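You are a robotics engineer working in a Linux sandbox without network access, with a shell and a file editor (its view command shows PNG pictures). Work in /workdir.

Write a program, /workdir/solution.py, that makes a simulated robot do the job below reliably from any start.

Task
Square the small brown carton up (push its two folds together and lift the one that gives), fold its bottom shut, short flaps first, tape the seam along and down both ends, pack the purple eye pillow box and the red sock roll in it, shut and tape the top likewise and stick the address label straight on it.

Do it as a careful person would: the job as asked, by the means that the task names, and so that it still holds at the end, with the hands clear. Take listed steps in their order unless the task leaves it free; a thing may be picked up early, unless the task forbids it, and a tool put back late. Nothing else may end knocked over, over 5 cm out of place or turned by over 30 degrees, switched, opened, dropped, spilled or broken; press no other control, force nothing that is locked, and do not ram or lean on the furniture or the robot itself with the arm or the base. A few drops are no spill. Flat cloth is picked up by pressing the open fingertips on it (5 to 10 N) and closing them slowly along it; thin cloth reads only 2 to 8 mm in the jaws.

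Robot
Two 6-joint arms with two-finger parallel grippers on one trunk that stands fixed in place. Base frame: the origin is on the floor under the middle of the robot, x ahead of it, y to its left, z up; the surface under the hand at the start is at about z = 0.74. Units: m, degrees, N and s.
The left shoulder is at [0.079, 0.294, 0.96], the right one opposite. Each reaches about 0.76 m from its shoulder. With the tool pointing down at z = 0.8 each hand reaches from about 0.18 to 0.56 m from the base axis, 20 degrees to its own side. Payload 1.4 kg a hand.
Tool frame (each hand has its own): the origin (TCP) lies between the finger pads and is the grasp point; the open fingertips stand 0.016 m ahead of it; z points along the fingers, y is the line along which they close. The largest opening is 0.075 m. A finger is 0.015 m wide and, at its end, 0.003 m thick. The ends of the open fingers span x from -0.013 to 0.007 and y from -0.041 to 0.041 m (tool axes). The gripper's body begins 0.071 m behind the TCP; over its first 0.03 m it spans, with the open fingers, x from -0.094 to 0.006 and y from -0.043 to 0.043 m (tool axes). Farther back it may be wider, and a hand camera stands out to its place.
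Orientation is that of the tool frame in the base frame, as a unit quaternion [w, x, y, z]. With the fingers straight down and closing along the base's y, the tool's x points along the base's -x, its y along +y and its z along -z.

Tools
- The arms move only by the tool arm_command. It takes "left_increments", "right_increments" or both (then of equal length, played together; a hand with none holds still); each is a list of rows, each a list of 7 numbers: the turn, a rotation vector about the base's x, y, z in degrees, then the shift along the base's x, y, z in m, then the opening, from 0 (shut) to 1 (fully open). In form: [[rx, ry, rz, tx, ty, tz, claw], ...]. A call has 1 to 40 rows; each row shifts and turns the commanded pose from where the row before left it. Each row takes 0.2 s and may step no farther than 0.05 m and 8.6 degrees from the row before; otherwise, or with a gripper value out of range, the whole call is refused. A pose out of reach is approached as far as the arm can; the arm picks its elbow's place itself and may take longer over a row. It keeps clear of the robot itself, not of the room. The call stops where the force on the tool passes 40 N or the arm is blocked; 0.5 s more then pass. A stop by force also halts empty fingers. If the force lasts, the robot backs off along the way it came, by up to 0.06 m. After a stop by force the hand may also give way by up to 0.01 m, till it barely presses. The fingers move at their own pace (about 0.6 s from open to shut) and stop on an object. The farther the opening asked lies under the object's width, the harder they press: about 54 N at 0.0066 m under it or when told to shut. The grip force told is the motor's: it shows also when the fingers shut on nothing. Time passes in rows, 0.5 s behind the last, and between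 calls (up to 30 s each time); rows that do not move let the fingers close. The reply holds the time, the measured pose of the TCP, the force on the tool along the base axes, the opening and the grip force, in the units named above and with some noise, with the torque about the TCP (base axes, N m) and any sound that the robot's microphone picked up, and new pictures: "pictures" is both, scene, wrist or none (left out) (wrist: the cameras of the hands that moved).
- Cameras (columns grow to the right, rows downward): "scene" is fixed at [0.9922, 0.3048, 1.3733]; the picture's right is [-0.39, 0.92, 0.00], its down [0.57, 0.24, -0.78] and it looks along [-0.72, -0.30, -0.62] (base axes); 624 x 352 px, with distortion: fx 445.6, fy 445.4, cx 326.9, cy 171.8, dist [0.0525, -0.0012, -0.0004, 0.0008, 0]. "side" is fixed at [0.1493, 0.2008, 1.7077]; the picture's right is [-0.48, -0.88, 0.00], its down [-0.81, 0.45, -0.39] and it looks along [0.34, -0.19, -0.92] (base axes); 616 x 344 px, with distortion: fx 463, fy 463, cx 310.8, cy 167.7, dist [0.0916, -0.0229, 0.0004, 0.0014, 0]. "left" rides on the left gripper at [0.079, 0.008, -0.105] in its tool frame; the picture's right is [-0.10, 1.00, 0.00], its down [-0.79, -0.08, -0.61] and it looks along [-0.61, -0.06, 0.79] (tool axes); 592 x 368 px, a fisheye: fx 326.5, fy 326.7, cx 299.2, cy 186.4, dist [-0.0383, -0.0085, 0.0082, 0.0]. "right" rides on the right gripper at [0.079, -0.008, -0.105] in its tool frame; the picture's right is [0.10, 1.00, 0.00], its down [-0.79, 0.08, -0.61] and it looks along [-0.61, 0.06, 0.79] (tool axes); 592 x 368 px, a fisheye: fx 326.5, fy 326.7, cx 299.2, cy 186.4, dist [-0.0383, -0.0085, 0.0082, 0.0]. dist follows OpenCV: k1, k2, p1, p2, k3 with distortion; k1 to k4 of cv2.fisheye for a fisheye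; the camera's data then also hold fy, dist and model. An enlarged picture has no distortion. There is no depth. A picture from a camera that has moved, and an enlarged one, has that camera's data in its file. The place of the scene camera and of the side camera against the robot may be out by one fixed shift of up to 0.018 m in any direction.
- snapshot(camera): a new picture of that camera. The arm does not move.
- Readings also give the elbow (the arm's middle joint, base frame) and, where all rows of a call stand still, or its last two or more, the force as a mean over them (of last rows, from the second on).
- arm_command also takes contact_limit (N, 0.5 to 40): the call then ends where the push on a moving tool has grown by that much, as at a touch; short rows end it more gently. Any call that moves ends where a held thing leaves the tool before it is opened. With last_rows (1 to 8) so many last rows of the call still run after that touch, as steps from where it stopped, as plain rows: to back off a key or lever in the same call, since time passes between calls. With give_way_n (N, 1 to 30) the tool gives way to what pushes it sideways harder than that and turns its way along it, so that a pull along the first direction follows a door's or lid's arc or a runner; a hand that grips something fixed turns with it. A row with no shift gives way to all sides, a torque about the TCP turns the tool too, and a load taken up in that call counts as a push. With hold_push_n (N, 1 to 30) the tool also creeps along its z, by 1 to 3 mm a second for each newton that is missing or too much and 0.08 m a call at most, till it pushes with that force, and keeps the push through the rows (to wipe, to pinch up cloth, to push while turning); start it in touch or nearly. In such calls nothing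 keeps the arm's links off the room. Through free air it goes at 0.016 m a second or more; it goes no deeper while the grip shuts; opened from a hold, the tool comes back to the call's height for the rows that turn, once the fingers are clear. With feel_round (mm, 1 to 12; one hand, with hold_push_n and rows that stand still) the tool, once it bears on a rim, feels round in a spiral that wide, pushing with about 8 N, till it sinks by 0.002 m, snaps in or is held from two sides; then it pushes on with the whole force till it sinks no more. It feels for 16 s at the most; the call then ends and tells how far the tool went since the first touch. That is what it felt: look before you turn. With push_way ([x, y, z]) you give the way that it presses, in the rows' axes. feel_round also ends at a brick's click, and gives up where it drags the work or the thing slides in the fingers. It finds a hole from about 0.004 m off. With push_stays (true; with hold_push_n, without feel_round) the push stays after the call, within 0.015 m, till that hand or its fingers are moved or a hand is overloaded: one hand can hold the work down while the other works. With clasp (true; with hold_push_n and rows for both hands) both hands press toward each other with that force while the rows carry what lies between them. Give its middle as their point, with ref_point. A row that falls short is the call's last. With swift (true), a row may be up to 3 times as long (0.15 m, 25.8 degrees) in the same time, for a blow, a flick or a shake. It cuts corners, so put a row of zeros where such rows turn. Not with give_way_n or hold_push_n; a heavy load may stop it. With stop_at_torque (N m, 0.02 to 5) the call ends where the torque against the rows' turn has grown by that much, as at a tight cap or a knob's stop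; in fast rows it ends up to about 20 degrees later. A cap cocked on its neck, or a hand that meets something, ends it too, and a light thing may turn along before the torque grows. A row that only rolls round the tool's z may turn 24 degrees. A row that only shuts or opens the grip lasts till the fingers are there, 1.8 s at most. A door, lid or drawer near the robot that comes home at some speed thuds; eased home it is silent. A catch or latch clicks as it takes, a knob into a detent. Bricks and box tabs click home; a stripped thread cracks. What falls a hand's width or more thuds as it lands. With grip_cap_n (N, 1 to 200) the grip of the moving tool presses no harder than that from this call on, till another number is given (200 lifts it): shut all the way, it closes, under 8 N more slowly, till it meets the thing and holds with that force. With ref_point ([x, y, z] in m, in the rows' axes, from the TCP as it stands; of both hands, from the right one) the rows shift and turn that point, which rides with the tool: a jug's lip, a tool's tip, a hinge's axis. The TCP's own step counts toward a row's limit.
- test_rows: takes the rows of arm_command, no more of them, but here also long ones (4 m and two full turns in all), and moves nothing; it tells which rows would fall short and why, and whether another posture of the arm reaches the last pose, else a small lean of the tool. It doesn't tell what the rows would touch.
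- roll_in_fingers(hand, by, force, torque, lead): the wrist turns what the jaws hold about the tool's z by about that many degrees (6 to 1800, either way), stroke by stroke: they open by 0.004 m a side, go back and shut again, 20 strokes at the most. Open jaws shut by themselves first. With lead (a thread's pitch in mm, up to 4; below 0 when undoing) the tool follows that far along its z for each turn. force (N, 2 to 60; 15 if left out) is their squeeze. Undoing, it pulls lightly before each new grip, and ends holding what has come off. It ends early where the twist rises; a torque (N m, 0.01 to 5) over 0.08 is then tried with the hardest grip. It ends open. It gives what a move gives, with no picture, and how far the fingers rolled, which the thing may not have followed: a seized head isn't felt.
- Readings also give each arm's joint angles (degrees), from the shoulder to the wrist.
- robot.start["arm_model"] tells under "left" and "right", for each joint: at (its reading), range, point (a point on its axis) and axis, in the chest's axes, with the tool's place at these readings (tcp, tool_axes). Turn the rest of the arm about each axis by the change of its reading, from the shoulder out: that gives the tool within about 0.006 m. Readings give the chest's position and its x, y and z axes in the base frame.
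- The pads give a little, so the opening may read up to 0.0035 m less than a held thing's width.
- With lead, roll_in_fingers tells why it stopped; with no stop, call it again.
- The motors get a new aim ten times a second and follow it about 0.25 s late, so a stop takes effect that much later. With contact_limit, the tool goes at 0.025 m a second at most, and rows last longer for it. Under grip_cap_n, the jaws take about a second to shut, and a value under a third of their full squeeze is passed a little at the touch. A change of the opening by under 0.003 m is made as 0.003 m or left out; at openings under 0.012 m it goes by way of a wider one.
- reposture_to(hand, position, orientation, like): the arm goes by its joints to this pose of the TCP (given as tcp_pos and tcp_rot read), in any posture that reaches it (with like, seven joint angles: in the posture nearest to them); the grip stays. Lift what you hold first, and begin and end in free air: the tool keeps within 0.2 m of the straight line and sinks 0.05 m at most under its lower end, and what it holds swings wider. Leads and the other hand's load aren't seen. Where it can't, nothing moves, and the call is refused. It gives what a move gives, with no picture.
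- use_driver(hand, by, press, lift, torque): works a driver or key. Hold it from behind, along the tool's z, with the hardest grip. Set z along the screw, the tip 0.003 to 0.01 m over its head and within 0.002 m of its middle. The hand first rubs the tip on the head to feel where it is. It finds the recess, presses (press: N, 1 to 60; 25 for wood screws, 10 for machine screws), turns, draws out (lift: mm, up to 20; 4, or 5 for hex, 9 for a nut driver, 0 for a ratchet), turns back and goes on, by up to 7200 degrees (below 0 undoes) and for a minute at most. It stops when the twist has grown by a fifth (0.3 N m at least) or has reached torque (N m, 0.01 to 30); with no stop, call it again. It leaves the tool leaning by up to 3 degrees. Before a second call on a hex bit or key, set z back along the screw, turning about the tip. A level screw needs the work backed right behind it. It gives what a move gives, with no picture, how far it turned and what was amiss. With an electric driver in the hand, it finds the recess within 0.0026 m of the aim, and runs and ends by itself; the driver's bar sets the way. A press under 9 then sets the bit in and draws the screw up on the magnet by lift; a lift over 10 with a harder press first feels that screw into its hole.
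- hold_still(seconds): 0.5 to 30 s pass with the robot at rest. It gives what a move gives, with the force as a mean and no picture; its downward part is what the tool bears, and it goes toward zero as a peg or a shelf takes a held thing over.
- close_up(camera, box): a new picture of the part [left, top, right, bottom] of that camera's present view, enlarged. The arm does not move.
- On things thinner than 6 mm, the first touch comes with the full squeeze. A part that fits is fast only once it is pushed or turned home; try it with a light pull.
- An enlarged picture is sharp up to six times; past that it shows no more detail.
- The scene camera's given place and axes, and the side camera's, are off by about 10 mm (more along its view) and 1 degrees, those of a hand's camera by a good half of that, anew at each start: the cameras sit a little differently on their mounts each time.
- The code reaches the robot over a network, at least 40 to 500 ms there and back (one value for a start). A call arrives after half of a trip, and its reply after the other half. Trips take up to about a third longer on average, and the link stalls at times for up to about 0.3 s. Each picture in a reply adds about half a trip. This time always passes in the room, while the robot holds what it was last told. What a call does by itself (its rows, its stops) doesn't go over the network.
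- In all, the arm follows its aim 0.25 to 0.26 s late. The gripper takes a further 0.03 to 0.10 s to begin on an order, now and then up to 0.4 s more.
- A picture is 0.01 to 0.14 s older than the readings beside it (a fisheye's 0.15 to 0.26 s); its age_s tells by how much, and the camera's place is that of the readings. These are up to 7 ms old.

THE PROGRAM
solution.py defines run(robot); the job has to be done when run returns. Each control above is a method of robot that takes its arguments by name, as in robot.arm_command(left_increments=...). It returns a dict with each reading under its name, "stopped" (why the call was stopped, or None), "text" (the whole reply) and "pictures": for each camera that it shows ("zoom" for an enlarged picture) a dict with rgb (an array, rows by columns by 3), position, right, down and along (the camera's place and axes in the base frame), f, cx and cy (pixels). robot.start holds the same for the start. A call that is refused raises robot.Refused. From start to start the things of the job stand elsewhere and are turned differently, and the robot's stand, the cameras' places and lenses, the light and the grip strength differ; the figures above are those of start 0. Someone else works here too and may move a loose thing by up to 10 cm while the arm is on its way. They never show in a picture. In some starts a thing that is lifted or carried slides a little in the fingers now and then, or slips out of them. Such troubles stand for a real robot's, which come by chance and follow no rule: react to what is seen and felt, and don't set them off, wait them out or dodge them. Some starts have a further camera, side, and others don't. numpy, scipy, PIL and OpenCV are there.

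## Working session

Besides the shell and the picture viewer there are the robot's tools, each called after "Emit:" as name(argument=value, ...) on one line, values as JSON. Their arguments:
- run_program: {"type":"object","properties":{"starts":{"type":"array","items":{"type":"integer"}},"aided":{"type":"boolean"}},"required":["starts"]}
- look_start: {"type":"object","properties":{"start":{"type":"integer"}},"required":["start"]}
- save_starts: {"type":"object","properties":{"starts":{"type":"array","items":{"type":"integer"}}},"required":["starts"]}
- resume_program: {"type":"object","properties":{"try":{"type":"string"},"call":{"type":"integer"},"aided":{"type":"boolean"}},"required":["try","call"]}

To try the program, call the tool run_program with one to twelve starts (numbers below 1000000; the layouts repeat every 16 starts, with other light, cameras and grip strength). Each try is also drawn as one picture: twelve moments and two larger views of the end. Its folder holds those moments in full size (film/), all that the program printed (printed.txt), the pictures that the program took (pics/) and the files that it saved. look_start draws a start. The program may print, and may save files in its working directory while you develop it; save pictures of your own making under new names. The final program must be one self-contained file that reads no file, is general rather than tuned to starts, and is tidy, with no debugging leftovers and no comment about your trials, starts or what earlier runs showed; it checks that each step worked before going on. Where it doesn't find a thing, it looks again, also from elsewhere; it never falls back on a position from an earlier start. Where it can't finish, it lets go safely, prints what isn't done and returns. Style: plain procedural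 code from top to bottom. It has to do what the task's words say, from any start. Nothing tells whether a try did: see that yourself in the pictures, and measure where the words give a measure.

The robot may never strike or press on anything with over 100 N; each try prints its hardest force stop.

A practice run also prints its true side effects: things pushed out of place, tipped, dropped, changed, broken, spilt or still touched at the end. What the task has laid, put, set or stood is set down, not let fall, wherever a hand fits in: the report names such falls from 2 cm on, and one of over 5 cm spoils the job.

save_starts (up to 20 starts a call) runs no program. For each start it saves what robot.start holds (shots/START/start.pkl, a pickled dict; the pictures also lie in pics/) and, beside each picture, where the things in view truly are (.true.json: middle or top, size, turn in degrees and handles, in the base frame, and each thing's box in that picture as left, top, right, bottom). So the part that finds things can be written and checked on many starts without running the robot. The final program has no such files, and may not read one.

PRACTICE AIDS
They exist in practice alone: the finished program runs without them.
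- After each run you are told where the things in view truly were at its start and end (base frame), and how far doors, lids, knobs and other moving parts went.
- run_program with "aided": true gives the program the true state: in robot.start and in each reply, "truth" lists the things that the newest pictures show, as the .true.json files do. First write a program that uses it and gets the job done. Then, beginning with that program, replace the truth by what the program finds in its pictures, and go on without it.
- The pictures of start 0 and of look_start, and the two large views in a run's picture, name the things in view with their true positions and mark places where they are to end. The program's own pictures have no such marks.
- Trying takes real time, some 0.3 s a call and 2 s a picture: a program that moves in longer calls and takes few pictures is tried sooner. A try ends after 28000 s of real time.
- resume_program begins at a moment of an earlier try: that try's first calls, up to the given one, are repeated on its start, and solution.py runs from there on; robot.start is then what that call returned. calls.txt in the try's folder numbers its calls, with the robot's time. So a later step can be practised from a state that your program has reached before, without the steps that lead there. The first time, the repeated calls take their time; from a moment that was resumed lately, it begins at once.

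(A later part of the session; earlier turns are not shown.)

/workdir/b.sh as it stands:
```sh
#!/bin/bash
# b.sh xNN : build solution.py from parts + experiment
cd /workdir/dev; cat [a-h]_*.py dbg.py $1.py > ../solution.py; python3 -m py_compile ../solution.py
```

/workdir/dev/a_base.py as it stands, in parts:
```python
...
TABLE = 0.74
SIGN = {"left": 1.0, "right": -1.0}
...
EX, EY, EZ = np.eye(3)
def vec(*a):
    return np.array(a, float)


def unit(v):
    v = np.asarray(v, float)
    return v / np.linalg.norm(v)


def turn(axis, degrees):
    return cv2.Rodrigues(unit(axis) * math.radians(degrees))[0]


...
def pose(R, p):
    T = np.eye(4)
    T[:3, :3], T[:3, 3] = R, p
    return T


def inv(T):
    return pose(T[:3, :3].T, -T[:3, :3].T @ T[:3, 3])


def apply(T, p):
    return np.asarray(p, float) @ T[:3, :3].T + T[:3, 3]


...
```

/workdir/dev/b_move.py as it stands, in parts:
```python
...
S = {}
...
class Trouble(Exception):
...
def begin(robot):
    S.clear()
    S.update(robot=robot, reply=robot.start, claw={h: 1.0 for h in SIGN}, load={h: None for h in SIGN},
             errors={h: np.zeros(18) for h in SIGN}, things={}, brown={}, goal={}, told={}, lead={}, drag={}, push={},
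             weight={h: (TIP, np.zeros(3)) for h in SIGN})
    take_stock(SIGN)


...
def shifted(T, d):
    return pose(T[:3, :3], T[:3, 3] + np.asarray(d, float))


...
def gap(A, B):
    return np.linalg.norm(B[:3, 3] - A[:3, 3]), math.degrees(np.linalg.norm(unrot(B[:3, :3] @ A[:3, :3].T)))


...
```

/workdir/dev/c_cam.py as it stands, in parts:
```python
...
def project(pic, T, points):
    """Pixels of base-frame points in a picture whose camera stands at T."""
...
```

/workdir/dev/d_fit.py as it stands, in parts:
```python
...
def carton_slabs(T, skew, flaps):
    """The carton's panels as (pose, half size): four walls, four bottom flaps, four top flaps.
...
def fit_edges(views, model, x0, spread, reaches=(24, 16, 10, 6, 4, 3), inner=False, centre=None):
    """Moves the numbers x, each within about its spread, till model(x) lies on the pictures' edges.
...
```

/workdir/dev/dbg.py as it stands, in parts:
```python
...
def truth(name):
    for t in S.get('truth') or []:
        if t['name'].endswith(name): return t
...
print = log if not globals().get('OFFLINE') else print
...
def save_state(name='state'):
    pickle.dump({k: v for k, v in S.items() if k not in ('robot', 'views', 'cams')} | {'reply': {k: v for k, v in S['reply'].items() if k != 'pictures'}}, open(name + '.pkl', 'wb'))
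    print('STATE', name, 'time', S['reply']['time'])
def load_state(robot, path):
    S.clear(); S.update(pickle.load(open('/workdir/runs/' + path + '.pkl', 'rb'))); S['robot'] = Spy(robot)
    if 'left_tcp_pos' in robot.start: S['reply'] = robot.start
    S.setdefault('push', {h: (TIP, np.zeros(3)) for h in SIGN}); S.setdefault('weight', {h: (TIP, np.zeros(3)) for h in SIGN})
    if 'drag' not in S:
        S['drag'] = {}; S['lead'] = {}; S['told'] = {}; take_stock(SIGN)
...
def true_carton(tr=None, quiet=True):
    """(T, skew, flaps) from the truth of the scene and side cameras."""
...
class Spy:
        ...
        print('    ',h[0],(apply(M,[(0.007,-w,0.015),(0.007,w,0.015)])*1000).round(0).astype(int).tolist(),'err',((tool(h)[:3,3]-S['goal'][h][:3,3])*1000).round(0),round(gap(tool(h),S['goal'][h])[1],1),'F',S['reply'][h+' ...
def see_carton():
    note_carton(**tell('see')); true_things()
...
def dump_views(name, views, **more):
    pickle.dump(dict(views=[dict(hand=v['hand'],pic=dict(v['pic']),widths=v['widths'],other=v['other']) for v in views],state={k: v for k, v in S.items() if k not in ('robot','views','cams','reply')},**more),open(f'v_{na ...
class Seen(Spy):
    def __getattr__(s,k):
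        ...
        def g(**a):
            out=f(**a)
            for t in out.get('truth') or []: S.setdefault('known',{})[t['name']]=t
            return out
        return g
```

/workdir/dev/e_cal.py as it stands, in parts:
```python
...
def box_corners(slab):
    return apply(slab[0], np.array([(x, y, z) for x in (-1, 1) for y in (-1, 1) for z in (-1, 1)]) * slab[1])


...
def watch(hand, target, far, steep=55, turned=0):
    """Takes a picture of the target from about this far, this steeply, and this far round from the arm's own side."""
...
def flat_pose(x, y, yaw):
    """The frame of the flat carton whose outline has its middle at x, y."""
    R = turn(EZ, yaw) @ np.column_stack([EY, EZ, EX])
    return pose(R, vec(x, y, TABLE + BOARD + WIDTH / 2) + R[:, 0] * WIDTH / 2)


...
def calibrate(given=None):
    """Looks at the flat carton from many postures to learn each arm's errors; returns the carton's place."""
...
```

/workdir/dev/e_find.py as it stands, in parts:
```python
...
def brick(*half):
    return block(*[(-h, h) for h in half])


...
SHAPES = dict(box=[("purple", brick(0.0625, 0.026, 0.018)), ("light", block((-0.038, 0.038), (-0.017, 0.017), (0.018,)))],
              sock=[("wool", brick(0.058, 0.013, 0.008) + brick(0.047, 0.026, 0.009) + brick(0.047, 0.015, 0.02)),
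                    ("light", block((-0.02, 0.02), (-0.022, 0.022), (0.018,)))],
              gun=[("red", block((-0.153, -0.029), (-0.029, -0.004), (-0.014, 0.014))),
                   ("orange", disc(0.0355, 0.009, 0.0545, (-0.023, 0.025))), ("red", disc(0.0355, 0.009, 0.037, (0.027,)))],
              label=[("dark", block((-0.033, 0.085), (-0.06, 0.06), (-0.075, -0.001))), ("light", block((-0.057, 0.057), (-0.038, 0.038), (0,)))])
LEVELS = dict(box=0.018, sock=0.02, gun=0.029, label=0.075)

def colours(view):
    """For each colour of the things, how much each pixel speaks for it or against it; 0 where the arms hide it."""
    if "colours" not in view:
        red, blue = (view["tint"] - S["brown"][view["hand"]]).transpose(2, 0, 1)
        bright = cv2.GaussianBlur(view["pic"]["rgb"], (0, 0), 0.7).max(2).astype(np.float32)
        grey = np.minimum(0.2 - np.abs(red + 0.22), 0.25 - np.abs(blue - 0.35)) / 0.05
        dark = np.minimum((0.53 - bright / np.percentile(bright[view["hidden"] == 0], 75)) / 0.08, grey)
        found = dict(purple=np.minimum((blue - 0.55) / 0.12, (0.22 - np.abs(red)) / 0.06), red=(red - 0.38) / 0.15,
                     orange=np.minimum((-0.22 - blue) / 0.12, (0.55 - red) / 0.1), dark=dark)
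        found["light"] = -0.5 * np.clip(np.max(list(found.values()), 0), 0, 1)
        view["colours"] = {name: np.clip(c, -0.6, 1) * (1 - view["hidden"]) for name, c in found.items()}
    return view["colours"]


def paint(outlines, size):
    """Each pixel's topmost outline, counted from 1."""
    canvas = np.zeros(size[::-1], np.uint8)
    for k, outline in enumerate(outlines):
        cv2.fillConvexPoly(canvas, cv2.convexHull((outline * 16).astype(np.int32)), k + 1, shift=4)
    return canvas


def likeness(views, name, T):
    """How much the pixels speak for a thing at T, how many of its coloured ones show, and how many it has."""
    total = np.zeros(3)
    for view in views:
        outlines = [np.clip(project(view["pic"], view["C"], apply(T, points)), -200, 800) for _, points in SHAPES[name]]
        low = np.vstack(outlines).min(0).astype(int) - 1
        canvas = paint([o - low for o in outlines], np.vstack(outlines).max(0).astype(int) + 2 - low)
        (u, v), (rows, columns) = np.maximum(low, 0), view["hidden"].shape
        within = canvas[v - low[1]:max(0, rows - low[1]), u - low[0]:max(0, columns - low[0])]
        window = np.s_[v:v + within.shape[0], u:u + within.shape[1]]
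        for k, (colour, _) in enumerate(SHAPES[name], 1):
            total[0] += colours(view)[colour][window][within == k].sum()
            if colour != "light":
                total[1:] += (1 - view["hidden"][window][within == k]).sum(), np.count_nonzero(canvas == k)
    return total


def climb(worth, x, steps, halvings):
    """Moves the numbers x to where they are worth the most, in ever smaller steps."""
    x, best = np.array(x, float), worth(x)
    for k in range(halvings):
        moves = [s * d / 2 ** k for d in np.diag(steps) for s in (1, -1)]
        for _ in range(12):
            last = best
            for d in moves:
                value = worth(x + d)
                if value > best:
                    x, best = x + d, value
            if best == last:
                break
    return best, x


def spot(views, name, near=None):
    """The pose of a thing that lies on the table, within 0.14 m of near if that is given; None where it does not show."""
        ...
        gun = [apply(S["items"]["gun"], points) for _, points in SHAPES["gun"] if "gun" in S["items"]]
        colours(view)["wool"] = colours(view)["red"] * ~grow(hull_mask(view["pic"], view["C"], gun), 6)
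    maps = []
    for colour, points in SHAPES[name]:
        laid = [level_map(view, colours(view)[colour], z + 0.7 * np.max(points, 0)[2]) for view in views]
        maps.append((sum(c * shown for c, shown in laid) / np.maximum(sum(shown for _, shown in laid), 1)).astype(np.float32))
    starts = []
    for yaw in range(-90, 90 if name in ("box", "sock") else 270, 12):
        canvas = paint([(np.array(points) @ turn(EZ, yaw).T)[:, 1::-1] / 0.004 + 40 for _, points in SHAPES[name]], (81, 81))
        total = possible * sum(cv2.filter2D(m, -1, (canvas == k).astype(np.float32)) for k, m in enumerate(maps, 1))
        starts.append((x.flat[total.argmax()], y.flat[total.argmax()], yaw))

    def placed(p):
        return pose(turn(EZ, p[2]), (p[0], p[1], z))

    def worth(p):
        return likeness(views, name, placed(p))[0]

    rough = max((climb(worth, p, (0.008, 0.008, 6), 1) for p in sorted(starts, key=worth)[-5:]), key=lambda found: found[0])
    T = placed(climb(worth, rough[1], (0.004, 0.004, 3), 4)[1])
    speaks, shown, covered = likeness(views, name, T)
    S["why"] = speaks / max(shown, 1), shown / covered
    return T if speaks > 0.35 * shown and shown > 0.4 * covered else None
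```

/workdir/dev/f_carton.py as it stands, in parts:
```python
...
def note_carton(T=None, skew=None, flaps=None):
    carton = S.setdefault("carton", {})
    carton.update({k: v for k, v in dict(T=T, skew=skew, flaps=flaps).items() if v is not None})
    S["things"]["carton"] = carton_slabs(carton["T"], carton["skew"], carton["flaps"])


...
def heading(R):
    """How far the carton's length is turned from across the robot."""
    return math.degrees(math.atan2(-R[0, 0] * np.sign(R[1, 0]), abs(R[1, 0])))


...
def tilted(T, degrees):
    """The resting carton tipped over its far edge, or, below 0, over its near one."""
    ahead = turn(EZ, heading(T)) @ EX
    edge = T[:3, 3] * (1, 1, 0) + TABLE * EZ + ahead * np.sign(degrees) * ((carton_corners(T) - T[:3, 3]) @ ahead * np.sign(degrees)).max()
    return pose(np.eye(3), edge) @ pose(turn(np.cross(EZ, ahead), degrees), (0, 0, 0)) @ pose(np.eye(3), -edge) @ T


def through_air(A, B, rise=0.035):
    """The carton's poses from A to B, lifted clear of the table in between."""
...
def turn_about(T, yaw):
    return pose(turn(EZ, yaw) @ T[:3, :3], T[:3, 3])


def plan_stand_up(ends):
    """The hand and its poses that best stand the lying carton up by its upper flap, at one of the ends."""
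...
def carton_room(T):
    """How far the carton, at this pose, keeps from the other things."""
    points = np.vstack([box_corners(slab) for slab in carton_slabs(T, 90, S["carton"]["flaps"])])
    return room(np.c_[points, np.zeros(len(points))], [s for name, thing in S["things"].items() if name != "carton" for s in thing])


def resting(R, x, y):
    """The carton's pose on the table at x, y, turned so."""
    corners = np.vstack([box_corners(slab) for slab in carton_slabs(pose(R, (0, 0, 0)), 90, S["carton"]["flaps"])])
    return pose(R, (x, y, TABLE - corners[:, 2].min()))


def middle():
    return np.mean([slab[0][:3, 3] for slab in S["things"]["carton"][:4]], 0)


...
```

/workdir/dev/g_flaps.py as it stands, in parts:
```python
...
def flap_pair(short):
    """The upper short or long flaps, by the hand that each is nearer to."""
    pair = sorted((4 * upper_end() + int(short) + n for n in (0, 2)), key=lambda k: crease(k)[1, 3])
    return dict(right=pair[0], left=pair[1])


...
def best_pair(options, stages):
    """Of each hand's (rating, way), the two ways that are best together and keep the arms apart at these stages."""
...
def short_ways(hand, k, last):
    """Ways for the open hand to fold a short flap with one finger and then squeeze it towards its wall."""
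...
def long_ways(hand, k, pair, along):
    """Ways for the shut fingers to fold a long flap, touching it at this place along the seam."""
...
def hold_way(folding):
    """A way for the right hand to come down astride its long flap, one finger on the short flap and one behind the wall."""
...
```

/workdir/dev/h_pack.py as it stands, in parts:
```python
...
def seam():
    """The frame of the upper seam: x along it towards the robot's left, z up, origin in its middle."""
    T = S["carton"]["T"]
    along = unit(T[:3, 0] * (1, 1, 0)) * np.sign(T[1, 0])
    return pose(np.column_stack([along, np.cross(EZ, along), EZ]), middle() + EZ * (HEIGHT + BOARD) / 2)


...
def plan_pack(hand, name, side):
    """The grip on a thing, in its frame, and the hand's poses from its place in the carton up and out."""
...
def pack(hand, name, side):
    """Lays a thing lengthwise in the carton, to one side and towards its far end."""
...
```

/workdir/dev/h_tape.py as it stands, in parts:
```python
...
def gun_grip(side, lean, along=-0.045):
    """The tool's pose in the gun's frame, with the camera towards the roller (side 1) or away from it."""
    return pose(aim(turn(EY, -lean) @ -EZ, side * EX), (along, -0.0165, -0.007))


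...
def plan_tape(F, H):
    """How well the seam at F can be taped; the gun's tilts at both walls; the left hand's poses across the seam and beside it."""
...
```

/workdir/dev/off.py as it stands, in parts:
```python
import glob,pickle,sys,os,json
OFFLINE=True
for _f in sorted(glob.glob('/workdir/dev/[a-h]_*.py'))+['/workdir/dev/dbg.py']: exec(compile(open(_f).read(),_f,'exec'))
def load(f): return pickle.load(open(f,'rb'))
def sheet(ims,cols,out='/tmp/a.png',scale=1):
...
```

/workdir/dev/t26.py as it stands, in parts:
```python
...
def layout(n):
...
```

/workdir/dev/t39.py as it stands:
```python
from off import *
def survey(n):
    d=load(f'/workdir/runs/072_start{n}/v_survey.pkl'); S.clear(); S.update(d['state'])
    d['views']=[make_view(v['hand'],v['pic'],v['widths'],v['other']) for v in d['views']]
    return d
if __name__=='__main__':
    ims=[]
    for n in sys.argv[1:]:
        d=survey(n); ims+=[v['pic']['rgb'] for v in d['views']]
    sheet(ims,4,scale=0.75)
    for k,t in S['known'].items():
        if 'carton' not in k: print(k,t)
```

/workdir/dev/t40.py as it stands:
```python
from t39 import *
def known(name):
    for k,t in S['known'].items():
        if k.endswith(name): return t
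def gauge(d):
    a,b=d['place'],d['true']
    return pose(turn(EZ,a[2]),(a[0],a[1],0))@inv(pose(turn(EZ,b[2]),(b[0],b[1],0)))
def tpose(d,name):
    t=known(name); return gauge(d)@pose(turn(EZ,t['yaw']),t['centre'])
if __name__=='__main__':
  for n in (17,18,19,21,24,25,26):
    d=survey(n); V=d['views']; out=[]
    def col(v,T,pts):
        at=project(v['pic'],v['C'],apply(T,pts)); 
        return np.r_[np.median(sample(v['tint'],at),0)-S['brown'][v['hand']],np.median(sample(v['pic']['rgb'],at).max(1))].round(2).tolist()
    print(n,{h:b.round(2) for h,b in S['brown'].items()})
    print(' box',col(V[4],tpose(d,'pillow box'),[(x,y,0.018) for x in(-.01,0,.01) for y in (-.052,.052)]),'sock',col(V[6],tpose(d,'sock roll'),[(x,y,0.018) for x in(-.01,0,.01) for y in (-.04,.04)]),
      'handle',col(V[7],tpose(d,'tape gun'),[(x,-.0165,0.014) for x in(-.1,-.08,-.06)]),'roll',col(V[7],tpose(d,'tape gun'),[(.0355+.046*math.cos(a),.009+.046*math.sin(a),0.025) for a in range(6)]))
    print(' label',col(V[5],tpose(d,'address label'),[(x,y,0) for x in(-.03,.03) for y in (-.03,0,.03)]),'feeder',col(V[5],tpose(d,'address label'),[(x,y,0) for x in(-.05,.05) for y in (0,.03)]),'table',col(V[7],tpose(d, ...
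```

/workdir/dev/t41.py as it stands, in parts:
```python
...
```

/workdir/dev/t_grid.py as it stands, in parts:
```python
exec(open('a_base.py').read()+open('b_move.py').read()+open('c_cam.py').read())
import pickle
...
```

```bash
cd /workdir/dev && cat > t44.py <<'E'
from t26 import *
import sys
layout(0); S['things']={}
H=gun_grip(1,15)
def attempt(f):
    try: return f()
    except Trouble: S['rated']=-1
res={}
for x in map(float,sys.argv[2:]):
    foot=max(0.6,x+0.17)
    S['things']['leaflet']=[(pose(turn(EY,20),(foot+0.012+0.048,0.0,0.873)),vec(0.012,0.35,0.145))]
    for y in (-0.14,-0.10,-0.06,-0.02,0.02):
        for yaw in (30,36,42,48,54):
            r=[]
            for top in (0,1):
                z=0.792 if top else 0.867; low=[90.*top]*4
                note_carton(pose(turn(EZ,90+yaw),(x,y,z)),90,low+[0]*4); S['claw'].update(left=1.0,right=1.0)
                pair=flap_pair(True); attempt(lambda:best_pair({h: short_ways(h, k, 154) for h, k in pair.items()}, (45, 90, 120))); r.append(S['rated'])
                if top: r+= [plan_pack('left','box',1)[0],plan_pack('right','sock',-1)[0]]
                note_carton(flaps=low+[0,90,0,90]); S['claw'].update(left=0.0,right=0.0)
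                pl=flap_pair(False); w=attempt(lambda:best_pair({h: long_ways(h, k, pl,-0.045*top) for h, k in pl.items()}, (45, 90))); r.append(S['rated'])
                if top:
                    if w: attempt(lambda:hold_way(w['left']))
                    r.append(S['rated'])
                note_carton(flaps=low+[90.]*4); t=plan_tape(seam(),H); r.append(t[0])
            res[x,y,yaw]=r
        pickle.dump(res,open(sys.argv[1],'wb'))
E
export OMP_NUM_THREADS=1 OPENBLAS_NUM_THREADS=1; (python3 t44.py /tmp/m1.pkl 0.42 0.46 0.50 > /tmp/m1.log 2>&1 &); python3 t44.py /tmp/m2.pkl 0.44 0.48 > /tmp/m2.log 2>&1; cat /tmp/m?.log
```

```text
(no output)
```

```bash
cd /workdir/dev && sleep 130; cat > t45.py <<'E'
import pickle
r=pickle.load(open('/tmp/m1.pkl','rb'))|pickle.load(open('/tmp/m2.pkl','rb'))
print('cell: bottom short,long,tape | top short,pack(min),long,hold,tape  (x10, - = <0)')
f=lambda v:'-' if v<0 else str(min(9,int(v*10)))
for x in sorted({k[0] for k in r}):
    for y in sorted({k[1] for k in r}):
        print(x,'%5.2f'%y,'   '.join(f'{yaw}:'+''.join(map(f,v[:3]))+'|'+''.join(map(f,[v[3],min(v[4:6])-1e-6,*v[6:]])) for yaw in (30,36,42,48,54) for v in [r.get((x,y,yaw))] if v))
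E
python3 t45.py
```

```text
cell: bottom short,long,tape | top short,pack(min),long,hold,tape  (x10, - = <0)
0.42 -0.14 30:97-|9-585   36:893|9-894   42:896|9-990   48:894|9-99-   54:89-|9-99-
0.42 -0.10 30:98-|90792   36:892|90994   42:896|90990   48:894|9099-   54:89-|9199-
0.42 -0.06 30:99-|9289-   36:99-|92992   42:892|92990   48:894|9299-   54:89-|9299-
0.42 -0.02 30:99-|9299-   36:99-|9299-   42:99-|92990   48:892|9299-   54:89-|9299-
0.42  0.02 30:98-|9299-   36:99-|9299-   42:99-|9299-   48:89-|9299-   54:89-|9298-
0.44 -0.14 30:85-|9-282   36:883|9-696   42:897|9-99-   48:890|9-99-   54:89-|9-99-
0.44 -0.10 30:87-|9-580   36:89-|9-896   42:895|9-99-   48:890|9-99-   54:89-|9099-
0.44 -0.06 30:87-|9179-   36:89-|91993   42:892|9199-   48:890|9199-   54:89-|9199-
0.44 -0.02 30:98-|9279-   36:89-|9299-   42:89-|9299-   48:890|9299-   54:89-|9298-
0.44  0.02 30:97-|9279-   36:99-|9299-   42:89-|9298-   48:89-|9298-   54:89-|9298-
0.46 -0.14 30:81-|9---0   36:862|9-586   42:897|9-79-   48:890|8-99-   54:89-|8-98-
0.46 -0.10 30:85-|9-120   36:88-|9-595   42:893|9-99-   48:890|9-99-   54:89-|9-98-
0.46 -0.06 30:85-|9058-   36:88-|90792   42:892|9099-   48:890|9098-   54:89-|9098-
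0.46 -0.02 30:87-|9158-   36:89-|9189-   42:89-|9298-   48:890|9298-   54:89-|8298-
0.46  0.02 30:87-|9278-   36:89-|9288-   42:89-|9298-   48:89-|9298-   54:29-|8298-
0.48 -0.14 30:8--|9----   36:85-|9-122   42:883|8-58-   48:89-|8-88-   54:69-|8-98-
0.48 -0.10 30:81-|9----   36:85-|9-482   42:883|9-79-   48:890|9-98-   54:79-|8-98-
0.48 -0.06 30:82-|9-12-   36:87-|9-580   42:89-|9-88-   48:890|8-98-   54:69-|8-98-
0.48 -0.02 30:85-|9012-   36:87-|9078-   42:89-|9088-   48:690|8198-   54:09-|8198-
0.48  0.02 30:85-|9158-   36:87-|9278-   42:59-|9298-   48:09-|8298-   54:-9-|8297-
0.5 -0.14 30:8--|9----   36:81-|8---2   42:853|8-12-   48:78-|8-58-   54:09-|8-97-
0.5 -0.10 30:8--|9----   36:83-|8---1   42:873|8-58-   48:79-|8-88-   54:09-|8-97-
0.5 -0.06 30:81-|9----   36:85-|9-120   42:88-|8-58-   48:39-|8-88-   54:09-|7-97-
0.5 -0.02 30:81-|9-12-   36:85-|9-58-   42:38-|8-78-   48:090|8098-   54:-9-|3096-
0.5  0.02 30:71-|9012-   36:25-|8058-   42:08-|8177-   48:-9-|7196-   54:-9-|0194-
```

```bash
cd /workdir/dev
python3 - <<'E'
s=open('e_find.py').read()
s=s.replace('''LEVELS = dict''','''BULK = dict(box=[((0, 0, 0), (0.0625, 0.026, 0.018))], sock=[((0, 0, 0), (0.058, 0.026, 0.02))],
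            gun=[((0.0355, 0.009, 0), (0.05, 0.05, 0.029)), ((-0.09, -0.0165, 0), (0.063, 0.014, 0.016)), ((0.12, -0.04, 0), (0.033, 0.022, 0.027))],
            label=[((0.026, 0, -0.038), (0.059, 0.06, 0.037)), ((0, 0, 0), (0.057, 0.038, 0.001))])
HANDS = dict(gun="right", sock="right", box="left", label="left")
LEVELS = dict''')
s=s.replace('''        view["colours"] = {name''','''        found["card"] = 4 * view["like"] - 1.2
        view["colours"] = {name''')
a=s.index('def likeness'); b=s.index('def climb')
s=s[:a]+'''def likeness(views, parts, T=np.eye(4)):
    """How much the pixels speak for convex parts at T, how many of their coloured ones show, and how many they have."""
    total = np.zeros(3)
    for view in views:
        outlines = [np.clip(project(view["pic"], view["C"], apply(T, points)), -200, 800) for _, points in parts]
        low = np.vstack(outlines).min(0).astype(int) - 1
        names = list(dict.fromkeys(colour for colour, _ in parts))
        canvas = paint([(names.index(colour), o - low) for (colour, _), o in zip(parts, outlines)], np.vstack(outlines).max(0).astype(int) + 2 - low)
        (u, v), (rows, columns) = np.maximum(low, 0), view["hidden"].shape
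        within = canvas[v - low[1]:max(0, rows - low[1]), u - low[0]:max(0, columns - low[0])]
        window = np.s_[v:v + within.shape[0], u:u + within.shape[1]]
        for k, colour in enumerate(names, 1):
            total[0] += colours(view)[colour][window][within == k].sum()
            if colour != "light":
                total[1:] += (1 - view["hidden"][window][within == k]).sum(), np.count_nonzero(canvas == k)
    return total


def shows(views, parts, T, least=0.35):
    speaks, shown, covered = likeness(views, parts, T)
    S["why"] = round(speaks / max(shown, 1), 2), round(shown / max(covered, 1), 2)  # dev
    return speaks > least * shown and shown > 0.3 * covered


'''+s[b:]
s=s.replace('''    """Each pixel's topmost outline, counted from 1."""''','''    """For each pixel, one more than the number of the last outline that covers it."""''')
s=s.replace("for k, outline in enumerate(outlines):","for k, outline in outlines:")
s=s.replace('''canvas = paint([(np.array(points) @ turn(EZ, yaw).T)[:, 1::-1] / 0.004 + 40 for _, points in SHAPES[name]], (81, 81))''','''canvas = paint(enumerate((np.array(points) @ turn(EZ, yaw).T)[:, 1::-1] / 0.004 + 40 for _, points in SHAPES[name]), (81, 81))''')
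s=s.replace("likeness(views, name, placed(p))[0]","likeness(views, SHAPES[name], placed(p))[0]")
a=s.index('    speaks, shown, covered = likeness(views, name, T)')
s=s[:a]+'''    return T if shows(views, SHAPES[name], T) else None


def bulk(name, T):
    return [(T @ pose(np.eye(3), centre), vec(*half)) for centre, half in BULK[name]]


def note_item(name, T):
    S["items"][name], S["things"][name] = T, bulk(name, T)


def search(names):
    """Looks over the table, from more and more places, till these things are found."""
    for hand in SIGN:
        wanted, views = [name for name in names if HANDS[name] == hand], []
        for k, (x, y, turned) in enumerate(((-0.09, 0.3, 0), (0.04, 0.4, 20), (-0.1, 0.45, -20), (0.05, 0.22, 0), (-0.08, 0.08, 0), (0.12, 0.4, -25))):
            if not wanted:
                break
            try:
                views.append(watch(hand, vec(S["mat"][0] + x, S["mat"][1] + SIGN[hand] * y, TABLE), 0.4, 60, SIGN[hand] * turned))
            except Trouble:
                continue
            for name in list(wanted) if k else []:
                T = spot(views, name)
                if T is not None:
                    note_item(name, T)
                    wanted.remove(name)
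        if wanted:
            raise Trouble(f"the {wanted[0]} is not to be seen")


def locate(name):
    """Takes a close look at a thing, following it where it no longer lies as it was last seen."""
    for k, turned in enumerate((0, 30, -30, 0, 30, -30)):
        near = S["items"][name]
        target = apply(near, dict(gun=(-0.02, 0, 0)).get(name, (0, 0, 0)))
        T = spot([watch(HANDS[name], target, 0.27 + 0.05 * (name == "gun") + 0.04 * (k % 3), 62, turned)], name, near)
        if T is not None:
            note_item(name, T)
            tell_item(name)  # dev
            if np.linalg.norm((T - near)[:3, 3]) < 0.025:
                return T
        elif k in (1, 3):
            search([name])
    raise Trouble(f"the {name} is not to be seen well")


def survey():
    """Notes the leaflet that stands behind the mat, what may lie behind that, and the things of the job."""
    x, y = S["mat"]
    S["things"]["leaflet"] = [(pose(turn(EY, 20), (x + 0.235, y + 0.05, 0.873)), vec(0.012, 0.28, 0.145))]
    search(list(HANDS))
    behind = max(x + 0.27, max(box_corners(slab)[:, 0].max() for name in HANDS for slab in S["things"][name]) + 0.02)
    S["things"]["clutter"] = [(pose(np.eye(3), (behind + 0.15, y, TABLE)), vec(0.15, 0.7, 0.15))]
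    S["bench"] = float(np.clip(x - 0.08, 0.425, 0.465))


def see_carton(*guesses, loose=False):
    """Looks at the carton with both hands and notes how it lies; returns the pictures and which guess was right.

    A guess is a pose of the carton, which may be off by a shift and a turn on the table; a loose carton may be skewed.
    """
    guesses, flaps = guesses or [S["carton"]["T"]], S["carton"]["flaps"]

    def placed(T, x):
        centre = T[:3, 3] * (1, 1, 0)
        return pose(turn(EZ, x[2]), centre + (x[0], x[1], 0)) @ shifted(T, -centre), x[3] if loose else 90

    def panels(T, skew):
        return [("card", np.vstack([box_corners(slab), apply(slab[0], np.array(brick(0, 0, 1)) * slab[1])])) for slab in carton_slabs(T, skew, flaps)]

    for turned in (0, 25, -25):
        target = middle() + 0.01 * EZ
        views = [watch(hand, target, 0.38, 55, SIGN[hand] * turned) for hand in SIGN]
        found = [climb(lambda x: likeness(views, panels(*placed(T, x)))[0], (0, 0, 0, S["carton"]["skew"]), (0.02, 0.02, 6, 12), 3) for T in guesses]
        k = int(np.argmax([worth for worth, _ in found]))
        x, share = fit_edges(views, lambda x: (carton_slabs(*placed(guesses[k], x), flaps), [v["C"] for v in views]), found[k][1], (0.01, 0.01, 4, 6), (10, 6, 4, 3))
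        good = shows(views, panels(*placed(guesses[k], x)), np.eye(4), 0.5)
        if good:
            note_carton(*placed(guesses[k], x))
        tell_carton(views, share, found[k][1], x)  # dev
        if good and share > 0.35 and np.linalg.norm((middle() - target)[:2]) < 0.06:
            return views, k
    raise Trouble("the carton does not lie as it should")
'''
open('e_find.py','w').write(s)
s=open('b_move.py').read()
s=s.replace("things={}, brown={}","things={}, items={}, brown={}")
open('b_move.py','w').write(s)
s=open('dbg.py').read()
s=s.replace("def see_carton():","def know_carton():")
s+='''
def known(name):
    for k,t in S.get('known',{}).items():
        if k.endswith(name): return t
def yaw_of(T): return math.degrees(math.atan2(T[1,0],T[0,0]))
def gauge(): return S.get('gauge',np.eye(4))
def set_gauge(a):
    if not known('back wall'): return
    b = known('back wall'); d = np.array(known('left wall')['centre']) - b['centre']; m = np.array(b['centre']) + unit(d * (1, 1, 0)) * 0.075
    S['gauge']=pose(turn(EZ,a[2]),(a[0],a[1],0))@inv(pose(turn(EZ,math.degrees(math.atan2(d[1], d[0])) - 90),(m[0],m[1],0)))
    print('place',np.round(a,3),'gauge',(np.array(a[:2])-m[:2]).round(3),round(yaw_of(S['gauge']),1),'mat',S['mat'])
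def tell_item(name):
    t=known(dict(gun='tape gun',sock='sock roll',box='pillow box',label='address label')[name]); T=S['items'][name]; s=f'{name} {T[:2,3].round(3)} {yaw_of(T):.0f} {S["why"]}'
    if t:
        E=inv(gauge()@pose(turn(EZ,t['yaw']+90*(name!='gun')),t['centre']))@T; s+=f" off {(E[:3,3]*1000).round().astype(int)} {(yaw_of(E)+90)%180-90:.1f} tilt {t['tilt']}"
    print(s)
def tell_carton(views, share, rough, x):
    c=S['carton']; s=f"see t {S['reply']['time']:.0f} mid {middle().round(3)} hd {heading(c['T']):.1f} sk {c['skew']:.1f} sh {share:.2f} {S['why']} d {(x[:2]*1000).round().astype(int)} {x[2]:.1f}"; true=None
    if S.get('fresh'):
        try:
            true=true_carton(list(S['fresh'].values())); E=gauge()@true['T']
            s+=f" | off {((c['T']-E)[:3,3]*1000).round().astype(int)} {gap(c['T'],E)[1]:.1f} sk {true['skew']:.0f} {true['flaps'].round().astype(int)}"
        except Exception as e: s+=' no truth'
    S['seen']=S.get('seen',0)+1; print(S['seen'],s); dump_views('c%02d'%S['seen'],views,true=true)
'''
s=s.replace("""            for t in out.get('truth') or []: S.setdefault('known',{})[t['name']]=t
""","""            for t in out.get('truth') or []: S.setdefault('known',{})[t['name']]=t
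            if k=='snapshot': S['snaps']=S.get('snaps',[])[-1:]+[out.get('truth') or []]; S['fresh']={t['name']:t for l in S['snaps'] for t in l}
""")
s=s.replace("S['robot'] = Spy(robot)","S['robot'] = Seen(robot)")
s=s.replace("('robot','views','cams','reply')}","('robot','views','cams','reply','snaps','fresh')}")
open('dbg.py','w').write(s)
E
sed -i 's/^def known(name):/def known_(name):/' t40.py; python3 t41.py | head -5
```

```text
17 3.2 
 gun [4 2] 1.3 [0.69 0.94] gun [3 1] 1.3 [0.67 1.  ]
 sock [-2  2] 0.3 [0.42 0.36] sock [-1  3] -0.1 [0.61 1.  ]
 box [ 1 -2] 1.1 [0.79 0.54] box [ 1 -2] 1.8 [0.83 0.97]
 label [3 0] -0.2 [0.66 0.89] label [3 1] -0.2 [0.57 0.95]
```

```bash
cd /workdir/dev && cat > t46.py <<'E'
from t26 import *
MATS={0:(0.46,-0.06),1:(0.508,-0.064),2:(0.444,0.092),3:(0.44,0.04),4:(0.46,-0.06),5:(0.544,0),6:(0.45,-0.01),7:(0.544,0.084),8:(0.444,-0.012),9:(0.44,0.088),10:(0.444,0),11:(0.5,-0.04),12:(0.54,0.06),13:(0.44,-0.03),14:(0.44,0.09),15:(0.39,-0.05)}
def lay(n):
    layout(n); b = truth('back wall'); a = truth('left wall')
    d=np.array(a['centre']) - b['centre']; m = np.array(b['centre']) + unit(d * (1, 1, 0)) * 0.075; p=(m[0], m[1], math.degrees(math.atan2(d[1], d[0])) - 90)
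    S['things']={}; S['mat']=vec(*MATS[n]); x,y=S['mat']; S['bench']=float(np.clip(x - 0.08, 0.425, 0.465))
    S["things"]["leaflet"] = [(pose(turn(EY, 20), (x + 0.235, y + 0.05, 0.873)), vec(0.012, 0.28, 0.145))]
    for name,key in (('box','pillow box'),('sock','sock roll'),('label','address label'),('gun','tape gun')):
        t=truth(key)
        if t: note_item(name,pose(turn(EZ,t['yaw']+90*(name!='gun')),t['centre']))
    note_carton(flat_pose(*p),2,np.zeros(8)); return p
if __name__=='__main__':
  for n in range(16):
    p=lay(n); note_carton(skew=90); S['things'].pop('sock'); S['things'].pop('gun',None); t=time.time()
    r=plan_stand_up([((42,S['bench'],-0.14),0)]); r2=plan_stand_up([((42,S['bench'],0.01),0)]); print(n,np.round(p,2),round(r[0],2),r[1],r[5],round(r2[0],2),r2[1],round(time.time()-t,1))
E
python3 t46.py
```

```text
0 [ 0.44 -0.06  0.  ] 0.14 left (-45, 1, 0, 34) 0.7 left 0.9
1 [ 0.46 -0.08 -9.97] 0.51 left (-45, 1, 0, 34) 0.7 left 0.9
2 [0.38 0.05 0.62] -1 None None 0.05 left 0.7
3 [  0.4    0.07 -23.93] -1 None None -1 None 0.7
4 [ 0.44 -0.06  0.  ] 0.14 left (-45, 1, 0, 34) 0.7 left 0.8
5 [ 0.47  0.   -8.7 ] 0.4 left (-45, 1, -0.035, 34) 0.4 left 0.8
6 [ 0.44 -0.01  0.  ] 0.07 left (-30, 1, -0.035, 34) 0.59 left 0.7
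7 [  0.52   0.1  -19.22] -1 None None 0.11 left 0.7
8 [ 0.43 -0.01  8.09] 0.09 left (-30, 1, -0.035, 34) 0.71 left 0.7
9 [0.37 0.1  0.  ] -1 None None -1 None 0.6
10 [ 0.42 -0.02 13.74] 0.2 left (-45, 1, 0, 34) 0.72 left 0.9
11 [ 0.46 -0.04 -4.35] 0.24 left (-60, 1, -0.035, 34) 0.55 left 0.9
12 [ 0.5   0.06 20.59] 0.1 left (-45, 1, 0, 34) 0.71 left 0.8
13 [ 0.42 -0.03 20.19] 0.52 left (-45, 1, 0, 34) 0.72 left 0.9
14 [ 0.39  0.09 -5.9 ] -1 None None -1 None 0.7
15 [ 0.33 -0.04 10.28] -1 None None -1 None 0.7
```

```bash
cd /workdir/dev && cat > t47.py <<'E'
from t46 import *
for n,xs in ((15,(0.36,0.38,0.40)),(9,(0.41,0.43,0.45)),(7,(0.45,0.48,0.51)))[int(sys.argv[1]):int(sys.argv[2])]:
  for x in xs:
    for y in (-0.13,-0.09,-0.05):
        out=[]
        for yaw in (0,10,20,30):
            lay(n); note_carton(flat_pose(x,y,yaw),90)
            for k in ('sock','gun'): S['things'].pop(k,None)
            r=plan_stand_up([((42,S['bench'],-0.14),0)]); out.append('%5.2f %s'%(r[0],(r[1] or '-')[0]))
        print(n,x,y,out,flush=True)
E
export OMP_NUM_THREADS=1 OPENBLAS_NUM_THREADS=1; (python3 t47.py 0 1 > /tmp/m1.log &) ; python3 t47.py 1 3; cat /tmp/m1.log
```

```text
9 0.41 -0.13 [' 0.60 l', ' 0.55 l', ' 0.42 l', ' 0.12 l']
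9 0.41 -0.09 [' 0.23 l', ' 0.54 l', ' 0.41 l', ' 0.24 l']
9 0.41 -0.05 [' 0.09 l', ' 0.24 l', ' 0.40 l', ' 0.32 l']
9 0.43 -0.13 [' 0.60 l', ' 0.72 l', ' 0.56 l', ' 0.54 l']
9 0.43 -0.09 [' 0.32 l', ' 0.60 l', ' 0.55 l', ' 0.54 l']
9 0.43 -0.05 [' 0.06 l', ' 0.28 l', ' 0.54 l', ' 0.54 l']
9 0.45 -0.13 [' 0.61 l', ' 0.67 l', ' 0.38 l', ' 0.04 l']
9 0.45 -0.09 [' 0.22 l', ' 0.60 l', ' 0.37 l', ' 0.09 l']
9 0.45 -0.05 ['-0.27 l', ' 0.18 l', ' 0.36 l', ' 0.09 l']
7 0.45 -0.13 [' 0.48 l', ' 0.78 l', ' 0.65 l', ' 0.61 l']
7 0.45 -0.09 [' 0.44 l', ' 0.60 l', ' 0.64 l', ' 0.61 l']
7 0.45 -0.05 [' 0.13 l', ' 0.35 l', ' 0.60 l', ' 0.61 l']
7 0.48 -0.13 [' 0.68 l', ' 0.78 l', ' 0.95 l', ' 0.80 l']
7 0.48 -0.09 [' 0.38 l', ' 0.62 l', ' 0.87 l', ' 0.80 l']
7 0.48 -0.05 [' 0.35 l', ' 0.50 l', ' 0.62 l', ' 0.79 l']
7 0.51 -0.13 [' 0.78 l', ' 0.90 l', ' 0.97 l', ' 0.97 l']
7 0.51 -0.09 [' 0.63 l', ' 0.69 l', ' 0.94 l', ' 0.97 l']
7 0.51 -0.05 [' 0.46 l', ' 0.54 l', ' 0.68 l', ' 0.97 l']
15 0.36 -0.13 ['-1.00 -', '-1.00 -', '-1.00 -', '-1.00 -']
15 0.36 -0.09 ['-1.00 -', '-1.00 -', '-1.00 -', '-1.00 -']
15 0.36 -0.05 ['-1.00 -', '-1.00 -', '-1.00 -', '-1.00 -']
15 0.38 -0.13 ['-1.00 -', '-1.00 -', '-1.00 -', '-1.00 -']
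15 0.38 -0.09 ['-1.00 -', '-1.00 -', '-1.00 -', '-1.00 -']
15 0.38 -0.05 ['-1.00 -', '-1.00 -', '-1.00 -', '-1.00 -']
15 0.4 -0.13 ['-1.00 -', '-1.00 -', '-1.00 -', '-1.00 -']
15 0.4 -0.09 ['-1.00 -', '-1.00 -', '-1.00 -', '-1.00 -']
15 0.4 -0.05 ['-1.00 -', '-1.00 -', '-1.00 -', '-1.00 -']
```

```bash
cd /workdir/dev && cat > t48.py <<'E'
from t46 import *
for bench in (0.40,0.41,0.42):
  for x,y,yaw in ((0.36,-0.13,0),(0.38,-0.13,0),(0.38,-0.11,10),(0.40,-0.13,0),(0.40,-0.13,8)):
    lay(15); note_carton(flat_pose(x,y,yaw),90)
    for k in ('sock','gun'): S['things'].pop(k,None)
    A=S['carton']['T']; square = turn(EY, 90) @ turn_about(A, -heading(A))[:3, :3].round(); B=resting(turn(EZ,42)@square,bench,-0.14)
    r=plan_stand_up([((42,bench,-0.14),0)])
    print(bench,x,y,yaw,round(r[0],2),r[5],[round(carton_room(T)*1000) for T in [A,tilted(A,18),tilted(A,34)]+through_air(tilted(A,26),B)])
lay(15); H=gun_grip(1,15); S['things'].pop('sock')
for x in (0.39,0.40,0.41,0.42):
  for y in (-0.14,-0.17):
    out=[]
    for yaw in (36,39,42,45):
        note_carton(pose(turn(EZ,90+yaw),(x,y,0.867)),90,[0]*4+[90.]*4); r=plan_tape(seam(),H); out.append('%5.2f'%r[0])
    print(x,y,out)
E
python3 t48.py
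```

```text
0.4 0.36 -0.13 0 -0.21 (-45, 1, 0, 34) [77, 76, 34, 56, 68, 52, 42, 37, 36, 39, 43, 33]
0.4 0.38 -0.13 0 0.33 (-45, 1, 0, 34) [57, 56, 16, 37, 49, 37, 30, 28, 30, 35, 43, 33]
0.4 0.38 -0.11 10 -0.11 (-45, 1, 0, 34) [53, 52, 13, 34, 46, 35, 30, 31, 36, 43, 33]
0.4 0.4 -0.13 0 0.39 (-30, 1, -0.035, 26) [37, 36, -3, 18, 30, 21, 17, 18, 24, 32, 43, 33]
0.4 0.4 -0.13 8 0.09 (-30, 1, -0.035, 26) [34, 33, -6, 16, 28, 20, 19, 23, 32, 43, 33]
0.41 0.36 -0.13 0 -0.21 (-45, 1, 0, 34) [77, 76, 34, 56, 68, 51, 39, 32, 30, 31, 33, 23]
0.41 0.38 -0.13 0 0.33 (-45, 1, 0, 34) [57, 56, 16, 37, 49, 35, 26, 23, 24, 28, 33, 23]
0.41 0.38 -0.11 10 -0.11 (-45, 1, 0, 34) [53, 52, 13, 34, 46, 33, 27, 25, 28, 33, 23]
0.41 0.4 -0.13 0 0.32 (-30, 1, -0.035, 26) [37, 36, -3, 18, 30, 19, 14, 13, 17, 24, 33, 23]
0.41 0.4 -0.13 8 0.09 (-30, 1, -0.035, 26) [34, 33, -6, 16, 28, 18, 15, 17, 24, 33, 23]
0.42 0.36 -0.13 0 -0.21 (-45, 1, 0, 34) [77, 76, 34, 56, 68, 49, 36, 28, 24, 23, 24, 13]
0.42 0.38 -0.13 0 0.33 (-45, 1, 0, 34) [57, 56, 16, 37, 49, 33, 23, 18, 17, 20, 24, 13]
0.42 0.38 -0.11 10 -0.11 (-45, 1, 0, 34) [53, 52, 13, 34, 46, 32, 23, 20, 21, 24, 13]
0.42 0.4 -0.13 0 -0.31 (-45, 1, 0.035, 18) [37, 36, -3, 18, 30, 18, 11, 9, 11, 17, 24, 13]
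0.42 0.4 -0.13 8 0.09 (-30, 1, -0.035, 26) [34, 33, -6, 16, 28, 16, 11, 12, 17, 24, 13]
0.39 -0.14 [' 0.51', ' 0.16', '-0.00', '-0.37']
0.39 -0.17 [' 0.64', ' 0.40', '-0.01', '-0.37']
0.4 -0.14 [' 0.50', ' 0.55', ' 0.46', ' 0.13']
0.4 -0.17 [' 0.66', ' 0.61', ' 0.49', ' 0.13']
0.41 -0.14 [' 0.35', ' 0.60', ' 0.68', ' 0.63']
0.41 -0.17 [' 0.58', ' 0.63', ' 0.57', ' 0.63']
0.42 -0.14 [' 0.31', ' 0.61', ' 0.66', ' 0.53']
0.42 -0.17 [' 0.48', ' 0.64', ' 0.58', ' 0.67']
```

```bash
cd /workdir/dev && cat > x44.py <<'E'
def run(robot):
    begin(Seen(robot)); t=time.time()
    place=calibrate(); set_gauge(place); print([sum(bool(v['against']) for v in S['views'] if v['hand']==h) for h in SIGN],round(time.time()-t))
    survey()
    for n in HANDS: tell_item(n)
    print('end',S['reply']['time'],round(time.time()-t)); save_state('surveyed')
E
cd .. && ./b.sh x44
```

```text
(no output)
```

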